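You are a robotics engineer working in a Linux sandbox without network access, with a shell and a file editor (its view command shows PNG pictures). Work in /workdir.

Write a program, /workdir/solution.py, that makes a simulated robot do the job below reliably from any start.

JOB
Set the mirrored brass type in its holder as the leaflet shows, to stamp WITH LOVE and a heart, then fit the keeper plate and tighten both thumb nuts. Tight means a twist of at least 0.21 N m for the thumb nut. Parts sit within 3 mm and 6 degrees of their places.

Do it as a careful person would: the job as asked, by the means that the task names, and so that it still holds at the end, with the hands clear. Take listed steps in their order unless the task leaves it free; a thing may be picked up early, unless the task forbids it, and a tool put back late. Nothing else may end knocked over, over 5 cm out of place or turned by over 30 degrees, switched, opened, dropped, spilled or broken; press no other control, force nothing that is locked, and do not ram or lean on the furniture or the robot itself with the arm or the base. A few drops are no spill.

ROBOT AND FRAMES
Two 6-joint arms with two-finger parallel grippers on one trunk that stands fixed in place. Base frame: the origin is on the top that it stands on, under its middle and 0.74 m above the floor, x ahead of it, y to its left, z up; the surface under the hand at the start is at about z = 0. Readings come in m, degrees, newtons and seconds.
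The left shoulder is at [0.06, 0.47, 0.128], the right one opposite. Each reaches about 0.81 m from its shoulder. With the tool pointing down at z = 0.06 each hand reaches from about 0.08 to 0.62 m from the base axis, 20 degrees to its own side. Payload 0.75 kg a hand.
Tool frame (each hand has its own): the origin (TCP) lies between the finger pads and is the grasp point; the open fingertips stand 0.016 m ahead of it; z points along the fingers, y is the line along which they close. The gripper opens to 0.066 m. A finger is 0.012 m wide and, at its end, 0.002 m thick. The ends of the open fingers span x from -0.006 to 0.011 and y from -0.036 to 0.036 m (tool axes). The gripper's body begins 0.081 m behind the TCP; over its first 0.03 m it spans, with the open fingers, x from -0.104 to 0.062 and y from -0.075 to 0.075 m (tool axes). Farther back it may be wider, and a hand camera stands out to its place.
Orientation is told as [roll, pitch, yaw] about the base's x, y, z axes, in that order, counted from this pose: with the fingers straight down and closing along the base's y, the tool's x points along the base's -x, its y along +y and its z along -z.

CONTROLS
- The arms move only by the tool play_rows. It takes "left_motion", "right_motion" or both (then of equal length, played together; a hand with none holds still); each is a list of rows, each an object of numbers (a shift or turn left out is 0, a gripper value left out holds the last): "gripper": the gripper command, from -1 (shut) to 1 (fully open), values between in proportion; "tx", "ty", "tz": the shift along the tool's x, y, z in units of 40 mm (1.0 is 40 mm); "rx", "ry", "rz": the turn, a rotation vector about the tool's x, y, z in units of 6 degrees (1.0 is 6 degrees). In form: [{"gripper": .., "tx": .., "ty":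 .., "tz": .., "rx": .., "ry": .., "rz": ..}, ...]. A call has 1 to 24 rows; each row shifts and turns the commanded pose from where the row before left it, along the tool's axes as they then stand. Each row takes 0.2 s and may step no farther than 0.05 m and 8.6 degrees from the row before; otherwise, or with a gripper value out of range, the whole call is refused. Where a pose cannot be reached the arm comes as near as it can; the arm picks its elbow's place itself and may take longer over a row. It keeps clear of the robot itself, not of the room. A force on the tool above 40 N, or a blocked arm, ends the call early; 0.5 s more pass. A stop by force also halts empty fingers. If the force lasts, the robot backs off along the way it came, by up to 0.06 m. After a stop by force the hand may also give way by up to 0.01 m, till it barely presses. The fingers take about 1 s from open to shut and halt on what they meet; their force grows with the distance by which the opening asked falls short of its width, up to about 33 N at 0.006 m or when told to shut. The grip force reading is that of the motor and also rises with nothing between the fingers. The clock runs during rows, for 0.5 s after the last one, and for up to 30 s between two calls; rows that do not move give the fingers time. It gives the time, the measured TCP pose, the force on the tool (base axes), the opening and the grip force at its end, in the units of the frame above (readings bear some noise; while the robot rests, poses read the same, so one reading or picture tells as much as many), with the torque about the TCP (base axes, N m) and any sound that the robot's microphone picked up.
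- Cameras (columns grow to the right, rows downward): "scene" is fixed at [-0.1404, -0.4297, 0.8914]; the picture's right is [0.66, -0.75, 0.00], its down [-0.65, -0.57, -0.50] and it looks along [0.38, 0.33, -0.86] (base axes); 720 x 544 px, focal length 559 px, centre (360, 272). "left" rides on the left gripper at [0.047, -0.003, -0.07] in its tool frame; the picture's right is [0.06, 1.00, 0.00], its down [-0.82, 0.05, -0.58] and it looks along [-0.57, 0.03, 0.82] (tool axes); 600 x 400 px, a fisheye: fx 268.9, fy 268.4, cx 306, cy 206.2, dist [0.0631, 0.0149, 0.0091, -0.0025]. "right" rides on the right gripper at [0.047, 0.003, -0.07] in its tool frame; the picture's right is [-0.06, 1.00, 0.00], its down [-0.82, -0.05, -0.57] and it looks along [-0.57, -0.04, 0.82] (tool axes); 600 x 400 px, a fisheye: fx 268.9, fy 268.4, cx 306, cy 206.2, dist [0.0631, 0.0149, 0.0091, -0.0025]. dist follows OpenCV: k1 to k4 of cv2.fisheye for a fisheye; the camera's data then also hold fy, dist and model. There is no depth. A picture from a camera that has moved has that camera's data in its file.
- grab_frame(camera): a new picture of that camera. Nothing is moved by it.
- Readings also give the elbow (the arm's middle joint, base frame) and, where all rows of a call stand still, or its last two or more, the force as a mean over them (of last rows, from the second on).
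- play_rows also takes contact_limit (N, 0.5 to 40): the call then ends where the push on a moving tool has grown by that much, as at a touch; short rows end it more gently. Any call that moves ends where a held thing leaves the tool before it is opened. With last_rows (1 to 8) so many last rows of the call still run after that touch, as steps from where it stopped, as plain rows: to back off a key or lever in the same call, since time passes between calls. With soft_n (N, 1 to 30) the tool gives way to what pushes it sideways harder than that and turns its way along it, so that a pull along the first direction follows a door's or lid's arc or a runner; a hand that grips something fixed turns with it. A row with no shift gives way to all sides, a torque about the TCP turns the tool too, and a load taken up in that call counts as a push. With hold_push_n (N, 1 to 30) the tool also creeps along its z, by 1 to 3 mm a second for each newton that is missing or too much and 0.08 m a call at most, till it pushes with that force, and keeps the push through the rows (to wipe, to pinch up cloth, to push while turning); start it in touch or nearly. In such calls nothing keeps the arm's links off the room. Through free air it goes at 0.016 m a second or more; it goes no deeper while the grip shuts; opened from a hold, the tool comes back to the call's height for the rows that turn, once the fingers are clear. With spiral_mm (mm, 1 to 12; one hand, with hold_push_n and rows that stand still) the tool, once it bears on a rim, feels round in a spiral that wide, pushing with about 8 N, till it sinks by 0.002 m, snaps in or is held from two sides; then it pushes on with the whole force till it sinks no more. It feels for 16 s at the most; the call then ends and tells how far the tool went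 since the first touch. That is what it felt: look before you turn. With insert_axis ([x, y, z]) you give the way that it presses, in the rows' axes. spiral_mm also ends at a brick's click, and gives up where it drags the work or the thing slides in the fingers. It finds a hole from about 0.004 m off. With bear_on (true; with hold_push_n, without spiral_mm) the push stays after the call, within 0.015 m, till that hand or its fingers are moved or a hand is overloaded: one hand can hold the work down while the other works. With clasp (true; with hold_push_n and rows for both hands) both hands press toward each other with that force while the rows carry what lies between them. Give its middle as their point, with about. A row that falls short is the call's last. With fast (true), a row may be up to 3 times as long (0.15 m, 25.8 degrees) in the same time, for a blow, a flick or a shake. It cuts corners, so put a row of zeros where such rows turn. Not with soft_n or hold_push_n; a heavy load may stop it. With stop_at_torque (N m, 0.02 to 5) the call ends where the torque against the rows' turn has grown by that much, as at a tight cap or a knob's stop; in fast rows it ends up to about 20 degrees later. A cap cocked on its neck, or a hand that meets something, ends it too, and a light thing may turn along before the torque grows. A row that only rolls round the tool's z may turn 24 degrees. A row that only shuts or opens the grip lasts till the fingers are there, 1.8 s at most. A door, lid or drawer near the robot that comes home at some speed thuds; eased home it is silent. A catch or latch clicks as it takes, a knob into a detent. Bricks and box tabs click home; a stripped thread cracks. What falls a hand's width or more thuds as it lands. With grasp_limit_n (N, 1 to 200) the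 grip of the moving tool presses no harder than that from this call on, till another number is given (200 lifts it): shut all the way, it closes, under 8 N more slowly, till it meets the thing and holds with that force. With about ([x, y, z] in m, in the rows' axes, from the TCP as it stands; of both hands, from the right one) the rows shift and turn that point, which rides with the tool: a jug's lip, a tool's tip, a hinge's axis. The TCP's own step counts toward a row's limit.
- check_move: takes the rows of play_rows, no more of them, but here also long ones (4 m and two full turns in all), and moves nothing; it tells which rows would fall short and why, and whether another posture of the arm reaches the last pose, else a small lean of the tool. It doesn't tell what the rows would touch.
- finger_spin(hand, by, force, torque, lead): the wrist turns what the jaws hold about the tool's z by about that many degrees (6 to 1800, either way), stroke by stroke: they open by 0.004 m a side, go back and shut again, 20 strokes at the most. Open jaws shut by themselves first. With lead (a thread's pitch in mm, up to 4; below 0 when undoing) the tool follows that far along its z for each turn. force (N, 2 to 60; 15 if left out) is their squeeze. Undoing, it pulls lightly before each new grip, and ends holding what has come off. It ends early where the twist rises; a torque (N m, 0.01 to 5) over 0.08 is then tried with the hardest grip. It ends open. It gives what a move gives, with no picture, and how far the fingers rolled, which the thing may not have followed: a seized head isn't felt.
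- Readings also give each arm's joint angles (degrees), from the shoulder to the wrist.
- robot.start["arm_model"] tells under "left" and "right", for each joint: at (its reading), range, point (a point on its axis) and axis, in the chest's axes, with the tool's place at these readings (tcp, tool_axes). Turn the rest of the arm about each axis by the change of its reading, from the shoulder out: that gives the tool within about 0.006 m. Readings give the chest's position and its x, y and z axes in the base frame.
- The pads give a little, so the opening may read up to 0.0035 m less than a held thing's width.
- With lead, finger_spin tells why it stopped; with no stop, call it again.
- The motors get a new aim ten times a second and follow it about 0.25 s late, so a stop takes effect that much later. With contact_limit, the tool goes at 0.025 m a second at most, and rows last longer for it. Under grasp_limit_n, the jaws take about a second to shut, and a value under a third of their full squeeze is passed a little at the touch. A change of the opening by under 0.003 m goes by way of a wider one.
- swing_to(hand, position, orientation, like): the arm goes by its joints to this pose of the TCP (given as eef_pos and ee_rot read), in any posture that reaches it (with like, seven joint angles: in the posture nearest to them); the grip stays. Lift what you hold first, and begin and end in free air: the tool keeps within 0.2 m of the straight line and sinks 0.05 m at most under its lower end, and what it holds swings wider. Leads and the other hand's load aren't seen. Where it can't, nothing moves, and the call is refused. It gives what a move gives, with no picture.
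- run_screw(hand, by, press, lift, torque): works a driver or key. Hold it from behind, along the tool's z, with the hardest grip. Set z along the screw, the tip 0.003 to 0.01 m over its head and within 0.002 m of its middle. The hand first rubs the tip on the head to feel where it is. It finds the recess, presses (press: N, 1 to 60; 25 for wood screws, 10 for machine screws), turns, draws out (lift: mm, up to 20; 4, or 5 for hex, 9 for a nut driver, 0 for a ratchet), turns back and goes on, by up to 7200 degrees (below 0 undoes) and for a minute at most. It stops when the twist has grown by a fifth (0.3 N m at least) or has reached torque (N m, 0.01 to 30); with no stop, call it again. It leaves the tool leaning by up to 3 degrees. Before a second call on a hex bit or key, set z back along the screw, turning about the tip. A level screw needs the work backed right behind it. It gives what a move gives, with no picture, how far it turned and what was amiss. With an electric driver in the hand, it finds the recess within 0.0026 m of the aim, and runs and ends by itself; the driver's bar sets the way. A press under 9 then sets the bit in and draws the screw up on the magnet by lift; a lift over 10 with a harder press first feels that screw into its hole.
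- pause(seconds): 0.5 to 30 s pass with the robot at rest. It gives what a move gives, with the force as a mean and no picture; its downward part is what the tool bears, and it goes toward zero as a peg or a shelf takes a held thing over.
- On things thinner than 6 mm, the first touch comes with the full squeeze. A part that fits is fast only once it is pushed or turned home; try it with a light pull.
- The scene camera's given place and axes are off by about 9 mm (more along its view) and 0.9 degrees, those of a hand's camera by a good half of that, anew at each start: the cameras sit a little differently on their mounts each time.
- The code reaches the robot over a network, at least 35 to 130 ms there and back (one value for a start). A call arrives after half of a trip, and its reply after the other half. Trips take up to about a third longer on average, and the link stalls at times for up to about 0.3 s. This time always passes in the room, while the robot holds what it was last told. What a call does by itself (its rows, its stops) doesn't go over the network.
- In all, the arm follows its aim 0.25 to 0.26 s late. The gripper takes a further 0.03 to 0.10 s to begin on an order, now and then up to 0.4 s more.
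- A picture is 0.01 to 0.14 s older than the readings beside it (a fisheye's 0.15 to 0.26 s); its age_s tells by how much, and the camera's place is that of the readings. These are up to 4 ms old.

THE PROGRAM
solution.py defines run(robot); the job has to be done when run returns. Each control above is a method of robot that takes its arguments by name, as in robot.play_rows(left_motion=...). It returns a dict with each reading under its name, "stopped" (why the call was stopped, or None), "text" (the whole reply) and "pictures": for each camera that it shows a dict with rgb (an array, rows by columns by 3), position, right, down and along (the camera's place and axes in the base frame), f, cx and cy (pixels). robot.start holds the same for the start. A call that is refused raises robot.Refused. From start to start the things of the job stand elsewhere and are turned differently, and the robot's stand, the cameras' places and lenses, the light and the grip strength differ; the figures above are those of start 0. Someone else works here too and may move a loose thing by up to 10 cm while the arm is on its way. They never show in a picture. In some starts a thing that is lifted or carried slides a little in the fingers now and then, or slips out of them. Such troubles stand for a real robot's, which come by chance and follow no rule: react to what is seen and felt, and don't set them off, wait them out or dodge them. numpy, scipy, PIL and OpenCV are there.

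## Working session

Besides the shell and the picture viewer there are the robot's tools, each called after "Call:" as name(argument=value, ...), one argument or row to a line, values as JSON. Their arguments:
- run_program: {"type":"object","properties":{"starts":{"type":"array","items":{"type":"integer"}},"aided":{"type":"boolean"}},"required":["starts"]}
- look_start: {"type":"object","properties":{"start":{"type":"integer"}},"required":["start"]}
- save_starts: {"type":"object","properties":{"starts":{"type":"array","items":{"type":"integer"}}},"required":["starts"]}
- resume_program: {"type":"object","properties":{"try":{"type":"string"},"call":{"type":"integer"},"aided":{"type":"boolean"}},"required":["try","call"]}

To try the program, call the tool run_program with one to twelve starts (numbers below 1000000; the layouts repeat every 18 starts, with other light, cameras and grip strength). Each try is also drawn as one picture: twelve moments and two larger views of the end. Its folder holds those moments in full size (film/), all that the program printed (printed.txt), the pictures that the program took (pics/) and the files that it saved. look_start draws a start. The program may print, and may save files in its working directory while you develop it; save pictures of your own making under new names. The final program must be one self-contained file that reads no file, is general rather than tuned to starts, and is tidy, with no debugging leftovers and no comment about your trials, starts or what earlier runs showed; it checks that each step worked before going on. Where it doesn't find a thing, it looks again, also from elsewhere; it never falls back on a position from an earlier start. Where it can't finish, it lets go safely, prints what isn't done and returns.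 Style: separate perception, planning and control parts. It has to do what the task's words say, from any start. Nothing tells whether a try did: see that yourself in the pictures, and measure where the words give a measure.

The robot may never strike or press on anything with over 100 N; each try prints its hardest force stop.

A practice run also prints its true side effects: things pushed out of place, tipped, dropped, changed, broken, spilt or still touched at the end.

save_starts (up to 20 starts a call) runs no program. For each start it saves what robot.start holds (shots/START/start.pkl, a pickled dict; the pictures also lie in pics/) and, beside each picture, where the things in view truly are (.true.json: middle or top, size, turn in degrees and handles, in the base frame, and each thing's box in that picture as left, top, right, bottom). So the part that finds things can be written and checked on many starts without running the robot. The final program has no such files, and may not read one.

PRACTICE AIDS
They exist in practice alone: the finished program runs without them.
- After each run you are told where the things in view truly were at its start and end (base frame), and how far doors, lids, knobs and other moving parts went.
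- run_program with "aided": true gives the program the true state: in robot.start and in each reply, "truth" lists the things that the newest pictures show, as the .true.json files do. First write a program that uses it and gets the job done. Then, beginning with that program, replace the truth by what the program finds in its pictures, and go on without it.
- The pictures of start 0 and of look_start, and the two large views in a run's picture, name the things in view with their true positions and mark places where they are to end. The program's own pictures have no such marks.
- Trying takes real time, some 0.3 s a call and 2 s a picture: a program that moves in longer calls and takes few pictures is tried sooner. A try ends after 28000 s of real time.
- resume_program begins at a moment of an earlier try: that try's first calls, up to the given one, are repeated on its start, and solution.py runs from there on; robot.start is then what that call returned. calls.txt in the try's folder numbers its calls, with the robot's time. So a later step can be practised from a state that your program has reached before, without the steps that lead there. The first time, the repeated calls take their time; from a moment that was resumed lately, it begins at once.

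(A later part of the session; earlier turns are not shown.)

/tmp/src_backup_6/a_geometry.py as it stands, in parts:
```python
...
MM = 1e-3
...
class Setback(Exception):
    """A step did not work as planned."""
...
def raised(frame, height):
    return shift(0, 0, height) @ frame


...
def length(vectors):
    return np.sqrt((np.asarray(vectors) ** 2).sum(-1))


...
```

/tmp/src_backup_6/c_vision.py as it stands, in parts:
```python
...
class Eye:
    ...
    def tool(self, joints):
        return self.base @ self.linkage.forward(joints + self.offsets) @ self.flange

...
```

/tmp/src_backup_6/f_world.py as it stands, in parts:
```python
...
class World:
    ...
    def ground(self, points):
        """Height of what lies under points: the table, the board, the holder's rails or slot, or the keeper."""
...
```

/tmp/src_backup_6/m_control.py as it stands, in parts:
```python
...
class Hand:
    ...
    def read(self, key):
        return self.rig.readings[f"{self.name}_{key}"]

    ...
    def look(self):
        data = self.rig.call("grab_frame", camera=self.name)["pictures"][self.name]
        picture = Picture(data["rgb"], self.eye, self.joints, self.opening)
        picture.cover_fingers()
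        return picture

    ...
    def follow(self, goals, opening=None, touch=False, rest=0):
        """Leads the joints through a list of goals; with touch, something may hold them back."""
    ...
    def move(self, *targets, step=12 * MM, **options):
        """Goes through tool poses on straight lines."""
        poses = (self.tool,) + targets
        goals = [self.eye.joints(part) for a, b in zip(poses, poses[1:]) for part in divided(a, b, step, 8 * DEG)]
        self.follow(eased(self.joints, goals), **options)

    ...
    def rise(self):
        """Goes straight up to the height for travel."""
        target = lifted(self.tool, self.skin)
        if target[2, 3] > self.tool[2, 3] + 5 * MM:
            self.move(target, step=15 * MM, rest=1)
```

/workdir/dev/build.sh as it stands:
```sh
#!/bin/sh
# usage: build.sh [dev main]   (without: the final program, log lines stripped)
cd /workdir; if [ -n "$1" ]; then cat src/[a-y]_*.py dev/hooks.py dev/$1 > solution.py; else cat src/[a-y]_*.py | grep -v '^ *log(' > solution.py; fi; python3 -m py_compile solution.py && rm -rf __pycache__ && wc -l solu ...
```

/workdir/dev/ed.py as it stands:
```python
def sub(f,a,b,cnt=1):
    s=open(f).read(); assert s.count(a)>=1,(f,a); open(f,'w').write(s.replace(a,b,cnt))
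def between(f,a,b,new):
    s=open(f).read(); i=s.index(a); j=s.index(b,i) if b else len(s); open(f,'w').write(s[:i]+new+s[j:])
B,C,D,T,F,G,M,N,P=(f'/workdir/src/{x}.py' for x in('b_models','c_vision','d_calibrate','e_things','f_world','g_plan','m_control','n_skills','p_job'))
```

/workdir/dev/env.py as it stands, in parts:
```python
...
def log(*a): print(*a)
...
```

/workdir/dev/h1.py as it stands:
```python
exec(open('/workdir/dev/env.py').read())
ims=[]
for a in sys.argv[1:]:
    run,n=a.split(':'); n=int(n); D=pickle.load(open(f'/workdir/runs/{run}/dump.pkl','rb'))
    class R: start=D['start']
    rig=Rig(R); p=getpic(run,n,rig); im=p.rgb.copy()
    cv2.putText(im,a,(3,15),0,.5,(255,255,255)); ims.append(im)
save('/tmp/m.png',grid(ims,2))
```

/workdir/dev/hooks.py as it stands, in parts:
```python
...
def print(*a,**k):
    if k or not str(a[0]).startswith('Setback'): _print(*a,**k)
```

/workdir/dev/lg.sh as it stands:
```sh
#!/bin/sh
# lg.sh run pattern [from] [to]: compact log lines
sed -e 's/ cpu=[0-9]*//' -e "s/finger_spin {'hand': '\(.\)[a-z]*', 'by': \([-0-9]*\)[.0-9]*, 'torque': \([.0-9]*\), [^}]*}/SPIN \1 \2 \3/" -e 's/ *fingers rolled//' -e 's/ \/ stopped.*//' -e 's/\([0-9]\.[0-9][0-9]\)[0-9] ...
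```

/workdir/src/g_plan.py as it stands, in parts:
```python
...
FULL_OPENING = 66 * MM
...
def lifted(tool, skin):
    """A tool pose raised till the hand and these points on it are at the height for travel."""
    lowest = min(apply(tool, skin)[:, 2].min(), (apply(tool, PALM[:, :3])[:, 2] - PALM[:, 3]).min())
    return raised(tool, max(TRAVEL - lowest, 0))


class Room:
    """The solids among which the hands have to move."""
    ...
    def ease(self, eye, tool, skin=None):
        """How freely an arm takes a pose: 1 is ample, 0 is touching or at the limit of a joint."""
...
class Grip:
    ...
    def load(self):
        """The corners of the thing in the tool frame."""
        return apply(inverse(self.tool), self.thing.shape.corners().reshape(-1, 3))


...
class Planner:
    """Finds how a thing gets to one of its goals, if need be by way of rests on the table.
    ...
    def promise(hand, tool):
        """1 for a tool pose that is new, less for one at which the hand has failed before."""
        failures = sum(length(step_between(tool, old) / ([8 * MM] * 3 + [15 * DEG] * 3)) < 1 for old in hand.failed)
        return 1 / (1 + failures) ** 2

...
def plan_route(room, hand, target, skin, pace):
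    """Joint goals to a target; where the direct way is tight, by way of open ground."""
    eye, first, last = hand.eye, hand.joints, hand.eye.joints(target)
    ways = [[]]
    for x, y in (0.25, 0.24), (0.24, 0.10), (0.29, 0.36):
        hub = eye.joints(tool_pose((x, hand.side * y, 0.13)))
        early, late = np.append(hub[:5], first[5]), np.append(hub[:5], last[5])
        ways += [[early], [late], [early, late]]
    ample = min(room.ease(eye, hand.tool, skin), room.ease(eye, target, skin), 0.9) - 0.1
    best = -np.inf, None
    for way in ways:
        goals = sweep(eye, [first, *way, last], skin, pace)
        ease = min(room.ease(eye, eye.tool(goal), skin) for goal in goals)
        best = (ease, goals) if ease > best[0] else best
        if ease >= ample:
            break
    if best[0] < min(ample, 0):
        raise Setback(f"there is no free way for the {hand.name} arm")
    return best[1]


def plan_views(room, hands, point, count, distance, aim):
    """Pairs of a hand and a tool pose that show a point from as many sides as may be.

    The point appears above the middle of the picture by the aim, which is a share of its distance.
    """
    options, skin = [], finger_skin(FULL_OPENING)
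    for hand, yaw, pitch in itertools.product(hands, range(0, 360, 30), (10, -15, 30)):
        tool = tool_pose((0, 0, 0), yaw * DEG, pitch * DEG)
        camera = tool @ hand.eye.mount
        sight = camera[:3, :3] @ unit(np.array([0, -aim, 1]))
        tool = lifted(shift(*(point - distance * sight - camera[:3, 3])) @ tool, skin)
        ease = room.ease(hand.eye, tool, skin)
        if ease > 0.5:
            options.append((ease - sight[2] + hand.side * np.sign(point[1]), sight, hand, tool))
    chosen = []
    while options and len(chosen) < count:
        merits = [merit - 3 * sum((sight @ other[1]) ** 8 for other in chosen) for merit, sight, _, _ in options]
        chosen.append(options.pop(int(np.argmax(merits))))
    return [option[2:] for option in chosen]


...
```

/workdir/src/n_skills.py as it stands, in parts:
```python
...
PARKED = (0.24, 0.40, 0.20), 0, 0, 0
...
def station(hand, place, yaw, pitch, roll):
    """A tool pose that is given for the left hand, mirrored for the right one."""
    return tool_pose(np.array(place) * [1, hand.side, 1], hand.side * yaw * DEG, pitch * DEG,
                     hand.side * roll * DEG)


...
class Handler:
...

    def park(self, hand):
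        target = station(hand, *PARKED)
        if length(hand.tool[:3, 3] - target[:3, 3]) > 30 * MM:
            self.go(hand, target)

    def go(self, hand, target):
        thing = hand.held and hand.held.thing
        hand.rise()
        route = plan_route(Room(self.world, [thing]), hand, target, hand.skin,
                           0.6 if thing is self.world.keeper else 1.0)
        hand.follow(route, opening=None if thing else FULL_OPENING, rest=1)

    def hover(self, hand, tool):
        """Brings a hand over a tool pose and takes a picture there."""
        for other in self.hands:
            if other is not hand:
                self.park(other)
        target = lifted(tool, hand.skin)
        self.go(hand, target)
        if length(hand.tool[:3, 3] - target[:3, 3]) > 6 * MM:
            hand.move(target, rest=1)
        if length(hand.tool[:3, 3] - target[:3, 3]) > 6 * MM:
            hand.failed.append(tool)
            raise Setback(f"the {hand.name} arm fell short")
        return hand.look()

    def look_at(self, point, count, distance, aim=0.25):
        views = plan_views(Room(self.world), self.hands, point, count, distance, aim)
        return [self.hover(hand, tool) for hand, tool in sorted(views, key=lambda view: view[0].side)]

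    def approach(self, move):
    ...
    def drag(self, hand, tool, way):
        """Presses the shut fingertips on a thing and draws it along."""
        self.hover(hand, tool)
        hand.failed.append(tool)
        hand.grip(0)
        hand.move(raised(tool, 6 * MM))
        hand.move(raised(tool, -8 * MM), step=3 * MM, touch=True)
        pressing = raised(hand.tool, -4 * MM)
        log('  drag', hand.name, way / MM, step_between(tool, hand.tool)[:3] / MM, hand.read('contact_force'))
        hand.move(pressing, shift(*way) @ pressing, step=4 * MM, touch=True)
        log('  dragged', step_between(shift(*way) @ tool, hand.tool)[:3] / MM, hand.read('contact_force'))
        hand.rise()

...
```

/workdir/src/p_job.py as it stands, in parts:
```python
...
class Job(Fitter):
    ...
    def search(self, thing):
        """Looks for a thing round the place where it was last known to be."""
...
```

```bash
cd /workdir; for s in 2 6 11 21; do echo "== $s"; W=170 dev/lg.sh 037_start$s 'DROPPED|drag|FORCED|hemmed|stock|survey' | cut -c1-170 | tail -n +1 | awk '/DROPPED/{n=NR} {a[NR]=$0} END{for(i=n;i<=NR&&i<n+12;i++)print a[i]}'; done; echo; grep -h -A3 "  drag " runs/037_start*/log.txt | grep -E "drag" | cut -c1-130 | head -40
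```

```text
== 2
[206 t=358] DROPPED 4 T [-137. -10.] 
[215 t=376] stock [(None, [124, 50, 7], 90), ('O', [111, 109, 15], 0), ('V', [119, -74, 15], 0), (None, [46, 26, 7], 90)]
[215 t=376] SETBACK the block is hemmed in
[224 t=399] stock [(None, [125, 50, 7], 90), ('O', [112, 109, 15], 0), ('V', [120, -74, 15], 0), (None, [46, 26, 7], 90)]
[224 t=399] SETBACK the block is hemmed in
[233 t=422] stock [(None, [125, 50, 7], 90), ('O', [112, 108, 15], 0), ('V', [119, -74, 15], 0), (None, [46, 26, 7], 90)]
[233 t=422] SETBACK the block is hemmed in
[242 t=446] stock [(None, [125, 50, 7], 90), ('O', [112, 109, 15], 0), ('V', [120, -74, 15], 0), (None, [46, 26, 7], 90)]
[242 t=446] SETBACK the block is hemmed in
[251 t=469] stock [(None, [125, 50, 7], 90), ('O', [112, 108, 15], 0), ('V', [119, -74, 15], 0), (None, [46, 26, 7], 90)]
[251 t=469] SETBACK the block is hemmed in
[260 t=492] stock [(None, [124, 50, 7], 90), ('O', [112, 108, 15], 0), ('V', [120, -74, 15], 0), (None, [46, 26, 7], 90)]
== 6
[242 t=428] DROPPED 4 I [-182. -66.] 
[250 t=442] stock [('E', [108, -83, 15], 0), ('blank', [6, -136, 13], 0), ('V', [121, -149, 15], 0), (None, [-13, -56, 7], 90)]
== 11
[215 t=386] DROPPED 4 I [-174. -27.] 
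[224 t=403] stock [(None, [81, 4, 7], 90)]
[224 t=403] FORCED
[229 t=417] drag left [28. 0. 0.] [-1.66 0.13 6.3 ] [0.4, -1.1, 1.3]
[230 t=420] dragged [-1.55 1.4 10.53] [-0.6, 4.1, -0.3]
[231 t=422] SETBACK the block is hemmed in
[239 t=434] stock [('V', [150, -126, 15], 0)]
[324 t=575] survey [('blank', [292, 215, 21], 0), ('H', [427, -133, 24], 0), ('O', [413, 125, 23], 0), ('V', [150, -125, 15], 0), ('S', [350, 258, 23], 0), ('E', [292, -1
[412 t=727] survey [('blank', [292, 215, 21], 0), ('H', [427, -134, 24], 0), ('O', [413, 125, 23], 0), ('V', [150, -125, 15], 0), ('S', [350, 258, 23], 0), ('E', [292, -1
[498 t=873] survey [('blank', [292, 215, 21], 0), ('H', [427, -134, 24], 0), ('O', [412, 125, 23], 0), ('V', [150, -126, 15], 0), ('S', [351, 259, 23], 0), ('E', [292, -1
[586 t=1025] survey [('blank', [292, 215, 21], 0), ('H', [427, -133, 24], 0), ('O', [413, 125, 23], 0), ('V', [150, -126, 15], 0), ('S', [350, 258, 23], 0), ('E', [292, -
[670 t=1170] survey [('blank', [292, 215, 21], 0), ('H', [427, -133, 24], 0), ('O', [413, 125, 23], 0), ('V', [150, -126, 15], 0), ('S', [350, 258, 23], 0), ('E', [292, -
== 21
[257 t=465] DROPPED 4 H [-138. -69.] 
[266 t=483] stock [(None, [55, -32, 7], 90)]
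[266 t=483] FORCED
[271 t=497] drag right [28. 0. 0.] [6.58 4.01 0.2 ] [1.9, -6.1, 16.1]
[272 t=498] dragged [ 17.67 -20.12 9.37] [0.5, -3.6, 10.6]
[273 t=498] SETBACK the block is hemmed in
[284 t=521] stock [(None, [44, -36, 7], 90)]
[289 t=534] drag right [28. 0. 0.] [ 22.66 1.04 -27.81] [-0.3, 0.7, 1.9]
[290 t=537] dragged [ 47.05 1.78 -57.93] [-1.3, -2.6, -0.6]
[290 t=537] SETBACK the block is hemmed in
[300 t=558] stock [(None, [44, -36, 7], 90)]
[305 t=569] drag right [28. 0. 0.] [-23.46 0.16 -27.34] [0.1, -0.3, 2.4]

[78 t=140 cpu=22]   drag left [-6.   10.39  0.  ] [ 0.43 -2.29  3.22] [-1.2, -0.5, 6.1]
[79 t=141 cpu=22]   dragged [ 0.49 -3.17  7.89] [4.0, -5.2, 0.0]
[229 t=417 cpu=49]   drag left [28.  0.  0.] [-1.66  0.13  6.3 ] [0.4, -1.1, 1.3]
[230 t=420 cpu=49]   dragged [-1.55  1.4  10.53] [-0.6, 4.1, -0.3]
[92 t=163 cpu=23]   drag left [24.25 14.    0.  ] [ 0.85 -5.39 -2.63] [-0.1, -4.9, 13.0]
[93 t=166 cpu=23]   dragged [-4.39 -7.02 -3.12] [2.0, -6.8, 2.8]
[387 t=706 cpu=73]   drag right [28.  0.  0.] [-6.48  2.82  4.29] [-0.2, 0.9, 1.2]
[388 t=709 cpu=73]   dragged [-7.63  2.54  6.17] [0.1, -1.9, 0.2]
[473 t=875 cpu=89]   drag left [10.39  6.    0.  ] [ 2.68 -1.61  0.16] [-1.5, 2.0, 15.0]
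[474 t=877 cpu=89]   dragged [9.38 7.96 0.34] [-4.0, 0.1, 10.8]
[98 t=183 cpu=32]   drag right [-24.25  14.     0.  ] [-0.48  0.73  4.28] [0.3, 0.2, 10.1]
[99 t=186 cpu=32]   dragged [-3.23  0.49  4.59] [1.9, 2.5, 0.5]
[195 t=371 cpu=52]   drag left [14.   24.25  0.  ] [ 1.37 -1.98 -1.56] [0.5, 2.2, 10.3]
[196 t=374 cpu=52]   dragged [ 8.04 -1.33  0.38] [2.4, -4.9, 2.6]
[338 t=636 cpu=73]   drag right [-14.    24.25   0.  ] [-0.4   0.62  3.94] [0.7, -0.2, 10.4]
[339 t=638 cpu=73]   dragged [0.82 1.03 7.9 ] [-3.0, -4.6, 0.9]
[228 t=432 cpu=50]   drag left [ 24.25 -14.     0.  ] [-0.57 -0.97  1.8 ] [1.6, 4.5, 18.2]
[229 t=435 cpu=50]   dragged [ 3.84 -3.63  1.58] [-2.4, 3.6, 6.3]
[389 t=736 cpu=87]   drag left [24.25 14.    0.  ] [ 0.65 -0.6  -1.1 ] [0.6, 6.5, 23.5]
[390 t=739 cpu=87]   dragged [ 4.04 -3.05 -1.63] [-1.8, -4.0, 4.1]
[459 t=856 cpu=95]   drag left [ 24.25 -14.     0.  ] [ 1.3   0.19 -1.45] [-4.5, 4.3, 14.6]
[460 t=859 cpu=95]   dragged [ 2.89 -2.06 -1.4 ] [-4.2, 4.2, 3.9]
[74 t=141 cpu=25]   drag left [  6.   -10.39   0.  ] [-0.1  -0.89  2.75] [-0.4, 1.1, 11.4]
[75 t=143 cpu=25]   dragged [-2.01 -1.25  2.36] [-4.5, 5.7, 4.3]
[444 t=829 cpu=67]   drag left [ -0. -28.   0.] [-0.61  1.93 -2.3 ] [0.7, 3.6, 11.5]
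[445 t=832 cpu=67]   dragged [-0.3   2.23 -2.31] [-1.3, 6.5, 3.8]
[77 t=140 cpu=21]   drag left [ -0. -28.   0.] [-0.51 -0.9   2.98] [0.6, 1.6, 10.0]
[78 t=143 cpu=21]   dragged [-3.11 -0.93  2.89] [-1.2, 5.4, 5.5]
[204 t=374 cpu=38]   drag left [28.  0.  0.] [-0.26 -0.13 -0.21] [0.0, -3.5, 7.1]
[205 t=376 cpu=38]   dragged [ 5.46 -0.13 -0.24] [-1.7, 5.7, 2.2]
[271 t=497 cpu=45]   drag right [28.  0.  0.] [6.58 4.01 0.2 ] [1.9, -6.1, 16.1]
[272 t=498 cpu=45]   dragged [ 17.67 -20.12   9.37] [0.5, -3.6, 10.6]
[289 t=534 cpu=49]   drag right [28.  0.  0.] [ 22.66   1.04 -27.81] [-0.3, 0.7, 1.9]
[290 t=537 cpu=50]   dragged [ 47.05   1.78 -57.93] [-1.3, -2.6, -0.6]
[305 t=569 cpu=54]   drag right [28.  0.  0.] [-23.46   0.16 -27.34] [0.1, -0.3, 2.4]
[306 t=572 cpu=54]   dragged [-48.01   1.86 -57.03] [-0.8, -2.6, -0.7]
[322 t=609 cpu=60]   drag right [28.  0.  0.] [ 23.54   1.34 -27.75] [0.3, 0.5, 0.6]
[323 t=612 cpu=60]   dragged [ 46.44   3.28 -58.99] [-1.8, -3.2, 0.6]
[338 t=645 cpu=65]   drag right [28.  0.  0.] [-22.59  -1.19 -27.41] [0.5, 0.8, 1.1]
[339 t=648 cpu=65]   dragged [-46.62   0.85 -57.66] [-0.9, -2.8, 0.0]
```

```bash
cd /workdir; python - <<'EOF'
import re,glob,ast
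for f in sorted(glob.glob('/workdir/runs/037_start*/log.txt')):
    L=open(f).read().split('\n'); last=None
    for i,l in enumerate(L):
        if ' stock [' in l: last=l
        if '  drag ' in l:
            nxt=next((x for x in L[i:] if ' stock [' in x),'')
            g=lambda s:[(p,t) for n,p,t in ast.literal_eval(s[s.index('stock')+6:]) if n is None] if s else None
            print(f.split('start')[1][:2],l.split(']')[0][:5],re.search(r'drag (.*?\])',l)[1],g(last),'->',g(nxt))
EOF
python dev/h1.py 037_start11:219 037_start11:226 037_start11:234 037_start11:238 2>&1 | tail -1; grep -E "^\[2(2[4-9]|3[0-9]) " runs/037_start11/log.txt | cut -c1-220; grep -E "^\[2(6[6-9]|7[0-9]|8[5-9]|90) " runs/037_start21/log.txt | cut -c1-320
```

```text
11 [78 t left [-6.   10.39  0.  ] [([161, -24, 9], 95), ([301, -5, 22], 66)] -> [([161, -24, 9], 95), ([301, -4, 15], 90)]
11 [229  left [28.  0.  0.] [([81, 4, 7], 90)] -> []
12 [92 t left [24.25 14.    0.  ] [([136, -86, 7], 90), ([165, -72, 15], 180)] -> [([175, -226, 7], 90), ([137, -86, 7], 90), ([187, -62, 12], 104)]
12 [387  right [28.  0.  0.] [([137, -86, 7], 90), ([43, -50, 7], 90)] -> [([137, -87, 7], 90), ([119, -42, 7], 90)]
12 [473  left [10.39  6.    0.  ] [([296, 32, 15], 90)] -> [([299, 30, 15], 90)]
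13 [98 t right [-24.25  14.     0.  ] [([167, -89, 7], 90), ([327, -48, 35], 95)] -> [([319, -37, 33], 82)]
13 [195  left [14.   24.25  0.  ] [([371, -11, 15], 90)] -> [([382, 4, 15], 90)]
13 [338  right [-14.    24.25   0.  ] [([312, -34, 34], 95)] -> [([303, -12, 24], 123)]
16 [228  left [ 24.25 -14.     0.  ] [([78, 115, 9], 95)] -> [([97, 97, 9], 95)]
16 [389  left [24.25 14.    0.  ] [([31, 132, 7], 90)] -> [([52, 142, 7], 90)]
16 [459  left [ 24.25 -14.     0.  ] [([325, 83, 15], 90)] -> [([348, 66, 15], 90)]
19 [74 t left [  6.   -10.39   0.  ] [([383, 51, 17], 95)] -> [([391, 40, 17], 95)]
19 [444  left [ -0. -28.   0.] [([81, -42, 7], 90)] -> [([80, -73, 7], 90)]
21 [77 t left [ -0. -28.   0.] [([258, 76, 17], 95)] -> [([261, 47, 17], 95)]
21 [204  left [28.  0.  0.] [([91, -73, 7], 90)] -> [([113, -73, 7], 90)]
21 [271  right [28.  0.  0.] [([55, -32, 7], 90)] -> [([44, -36, 7], 90)]
21 [289  right [28.  0.  0.] [([44, -36, 7], 90)] -> [([44, -36, 7], 90)]
21 [305  right [28.  0.  0.] [([44, -36, 7], 90)] -> [([44, -36, 7], 90)]
21 [322  right [28.  0.  0.] [([44, -36, 7], 90)] -> [([44, -36, 7], 90)]
21 [338  right [28.  0.  0.] [([44, -36, 7], 90)] -> [([44, -36, 7], 90)]
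21 [354  right [28.  0.  0.] [([44, -36, 7], 90)] -> [([44, -36, 7], 90)]
21 [370  right [28.  0.  0.] [([44, -36, 7], 90)] -> [([44, -36, 7], 90)]
3/ [159  left [ 0. 12.  0.] [([259, 0, 15], 90)] -> [([257, 5, 15], 90)]
3/ [287  left [-14.   -24.25   0.  ] [([109, 149, 7], 90)] -> [([120, 276, 7], 90), ([98, 124, 7], 90)]
3/ [442  right [ 6.   10.39  0.  ] [([253, -61, 15], 90)] -> [([259, -49, 15], 90)]
8/ [120  left [24.25 14.    0.  ] [([134, 57, 9], 95)] -> [([153, 65, 9], 95)]
8/ [354  left [28.  0.  0.] [([80, -31, 7], 90)] -> [([87, -29, 7], 90)]
ValueError: 219 is not in list
[224 t=403 cpu=45] stock [(None, [81, 4, 7], 90)]
[224 t=403 cpu=45] FORCED
[229 t=417 cpu=49]   drag left [28.  0.  0.] [-1.66  0.13  6.3 ] [0.4, -1.1, 1.3]
[230 t=420 cpu=49]   dragged [-1.55  1.4  10.53] [-0.6, 4.1, -0.3]
[231 t=422 cpu=49] SETBACK the block is hemmed in
[239 t=434 cpu=50] stock [('V', [150, -126, 15], 0)]
[239 t=434 cpu=50] approach N False [295.06 258.17  23.37]
[266 t=483 cpu=41] stock [(None, [55, -32, 7], 90)]
[266 t=483 cpu=41] FORCED
[271 t=497 cpu=45]   drag right [28.  0.  0.] [6.58 4.01 0.2 ] [1.9, -6.1, 16.1]
[272 t=498 cpu=45]   dragged [ 17.67 -20.12   9.37] [0.5, -3.6, 10.6]
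[273 t=498 cpu=45] SETBACK the block is hemmed in
[289 t=534 cpu=49]   drag right [28.  0.  0.] [ 22.66   1.04 -27.81] [-0.3, 0.7, 1.9]
[290 t=537 cpu=50]   dragged [ 47.05   1.78 -57.93] [-1.3, -2.6, -0.6]
[290 t=537 cpu=50] SETBACK the block is hemmed in
```

```bash
cd /workdir; tail -n 12 runs/037_start6/log.txt | cut -c1-260; tail -3 runs/037_start6/calls.txt | cut -c1-200; cat runs/037_start6/printed.txt | tail -3; python - <<'EOF'
import pickle
D=pickle.load(open('/workdir/runs/037_start11/dump.pkl','rb')); print([p[0] for p in D['pics'] if 214<p[0]<245])
EOF
```

```text
[250 t=442 cpu=124] SETBACK there is no free way for the right arm
[250 t=442 cpu=128] SETBACK there is no free way for the right arm
[250 t=442 cpu=131] SETBACK there is no free way for the right arm
[250 t=442 cpu=135] SETBACK there is no free way for the right arm
[250 t=442 cpu=138] SETBACK there is no free way for the right arm
[250 t=442 cpu=142] SETBACK there is no free way for the right arm
[250 t=442 cpu=145] SETBACK there is no free way for the right arm
[250 t=442 cpu=149] SETBACK there is no free way for the right arm
[250 t=442 cpu=152] SETBACK there is no free way for the right arm
[250 t=442 cpu=156] SETBACK there is no free way for the right arm
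[250 t=442 cpu=159] SETBACK there is no free way for the right arm
[252 t=478 cpu=159] END ['I', 'T', 'H', 'blank'] h[138,-228,19]/0 t[4,-189,17]/0 v[-88,-116,8]/0 l[-203,-106,6]/0 w[-3,-68,31]/0 e[-102,-50,8]/0 i[-223,-24,-4]/90 bl[148,21,14]/0 n[37,197,17]/0 s[92,198,18]/0 a[-18,227,16]/0 o[-129,270,7]/0
250 442.5 s grab_frame
251 477.5 s play_rows
252 477.5 s grab_frame
END ['I', 'T', 'H', 'blank']
[218, 220, 222, 224, 226, 233, 235, 237, 239, 241, 244]
```

```bash
cd /workdir; cat > /tmp/e5.py <<'EOF'
exec(open('/workdir/dev/ed.py').read())
between(N,'''    def park(self, hand):''','''    def look_at(self''','''    def park(self, hand):
        target = station(hand, *PARKED)
        if length(hand.tool[:3, 3] - target[:3, 3]) > 30 * MM and not self.go(hand, target):
            raise Setback(f"there is no free way for the {hand.name} arm")

    def go(self, hand, target):
        """Takes a hand across the table; false if there is no free way."""
        thing = hand.held and hand.held.thing
        hand.rise()
        route = plan_route(Room(self.world, [thing]), hand, target, hand.skin,
                           0.6 if thing is self.world.keeper else 1.0)
        if route:
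            hand.follow(route, opening=None if thing else FULL_OPENING, rest=1)
        return bool(route)

    def hover(self, hand, tool):
        """Brings a hand over a tool pose and takes a picture there."""
        for other in self.hands:
            if other is not hand:
                self.park(other)
        target = lifted(tool, hand.skin)
        gone = self.go(hand, target)
        if gone and length(hand.tool[:3, 3] - target[:3, 3]) > 6 * MM:
            hand.move(target, rest=1)
        if not gone or length(hand.tool[:3, 3] - target[:3, 3]) > 6 * MM:
            hand.failed.append(tool)
            raise Setback(f"the {hand.name} arm does not get there")
        return hand.look()

''')
sub(N,'''        hand.move(raised(tool, 6 * MM))
''','''        hand.move(raised(tool, 6 * MM))
        if length(hand.tool[:3, 3] - tool[:3, 3]) > 11 * MM:
            raise Setback(f"the {hand.name} arm does not get there")
''')
sub(G,'''    if best[0] < min(ample, 0):
        raise Setback(f"there is no free way for the {hand.name} arm")
    return best[1]
''','''    return best[1] if best[0] >= min(ample, 0) else None
''')
sub(G,'''"""Joint goals to a target; where the direct way is tight, by way of open ground."""''','''"""Joint goals to a target, by way of open ground where the direct way is tight; None if there is no way."""''')
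sub(G,'''        ease = room.ease(hand.eye, tool, skin)
        if ease > 0.5:''','''        ease = room.ease(hand.eye, tool, skin) * Planner.promise(hand, tool)
        if ease > 0.5:''')
EOF
python /tmp/e5.py; python dev/h1.py 037_start11:222 037_start11:226 037_start11:233 037_start11:237 2>&1 | tail -1; grep -n "look_at(" src/*.py | cut -c1-170
```

```text
src/n_skills.py:86:    def look_at(self, point, count, distance, aim=0.25):
src/n_skills.py:244:        if not self.world.anchor_holder(self.look_at(self.world.holder.middle, 3, 0.17)):
src/n_skills.py:308:        pictures = self.look_at(block.middle, 2, 0.14)
src/n_skills.py:316:        pictures = self.look_at(apply(world.holder.pose, (SLOT_FLOOR + GLYPH_TOP) * UP), 2, 0.14, 0.45)
src/n_skills.py:358:        if not self.world.examine_keeper(self.look_at(self.world.keeper.middle, 2, 0.17)):
src/n_skills.py:429:        pictures = self.look_at(nut.middle, 3, 0.13)
src/p_job.py:171:        pictures = block.views[-1:] + self.look_at(block.middle + 15 * MM * UP, 2, 0.13)
src/p_job.py:196:            pictures = self.look_at(thing.middle, 4, 0.22)
```

View /tmp/m.png

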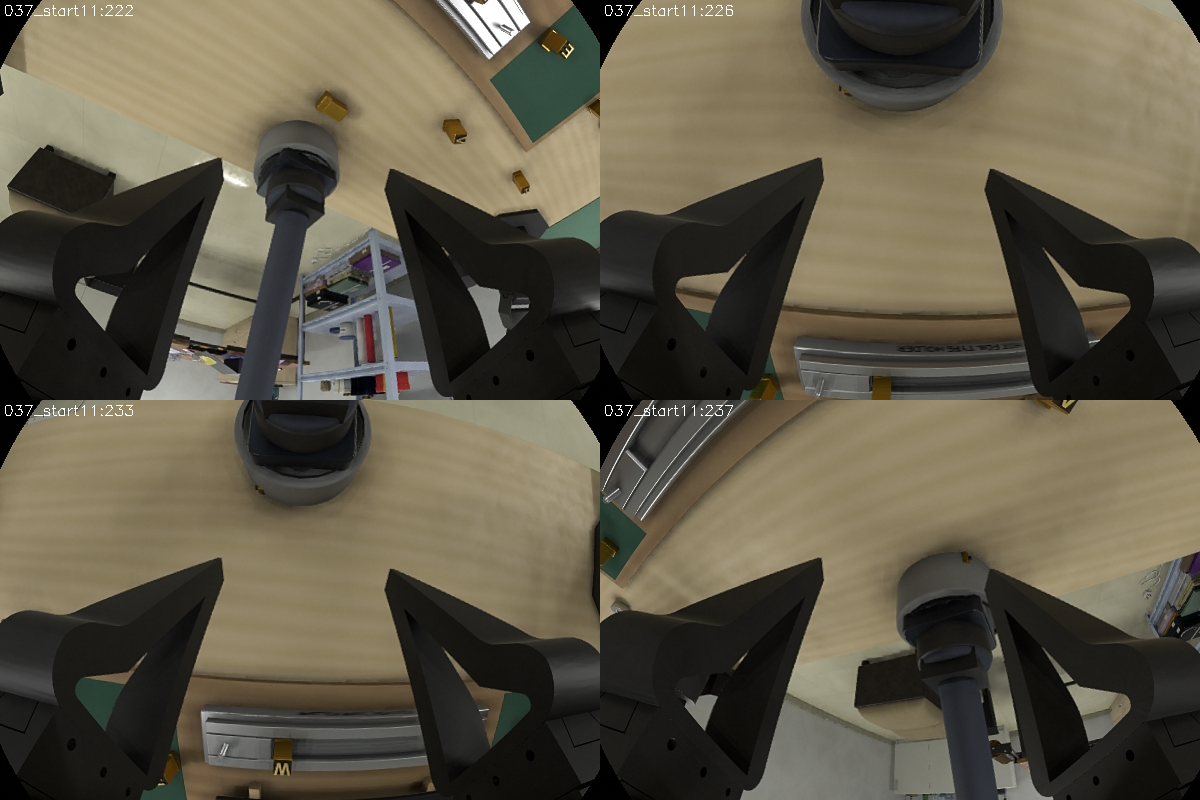

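```bash
cd /workdir; cat > /tmp/e6.py <<'EOF'
exec(open('/workdir/dev/ed.py').read())
sub(N,'''count, distance, aim)
        return [self.hover''','''count, distance, aim)
        if not views:
            raise Setback("no camera can be brought to look there")
        return [self.hover''')
EOF
python /tmp/e6.py; cp -r src /tmp/src_backup_7; cat dev/m_a.py; dev/build.sh m_a.py
```

```text
_step=Job.step
def _st(self):
    _check(self); _dump(); _step(self)
Job.step=_st
def run(robot):
    try:
        rig,world=_begin(robot); job=Job(rig,world); log('world',[(t.name,np.round(t.middle*1e3).astype(int).tolist(),round(tilt_of(t.pose[:3,2])/DEG)) for t in world.loose])
        job.work(); job.leave(); log('END',job.undone()); print('END',job.undone()); _check(job)
    except Exception: log(traceback.format_exc()); print('EXC')
    _dump()
2932 solution.py
```

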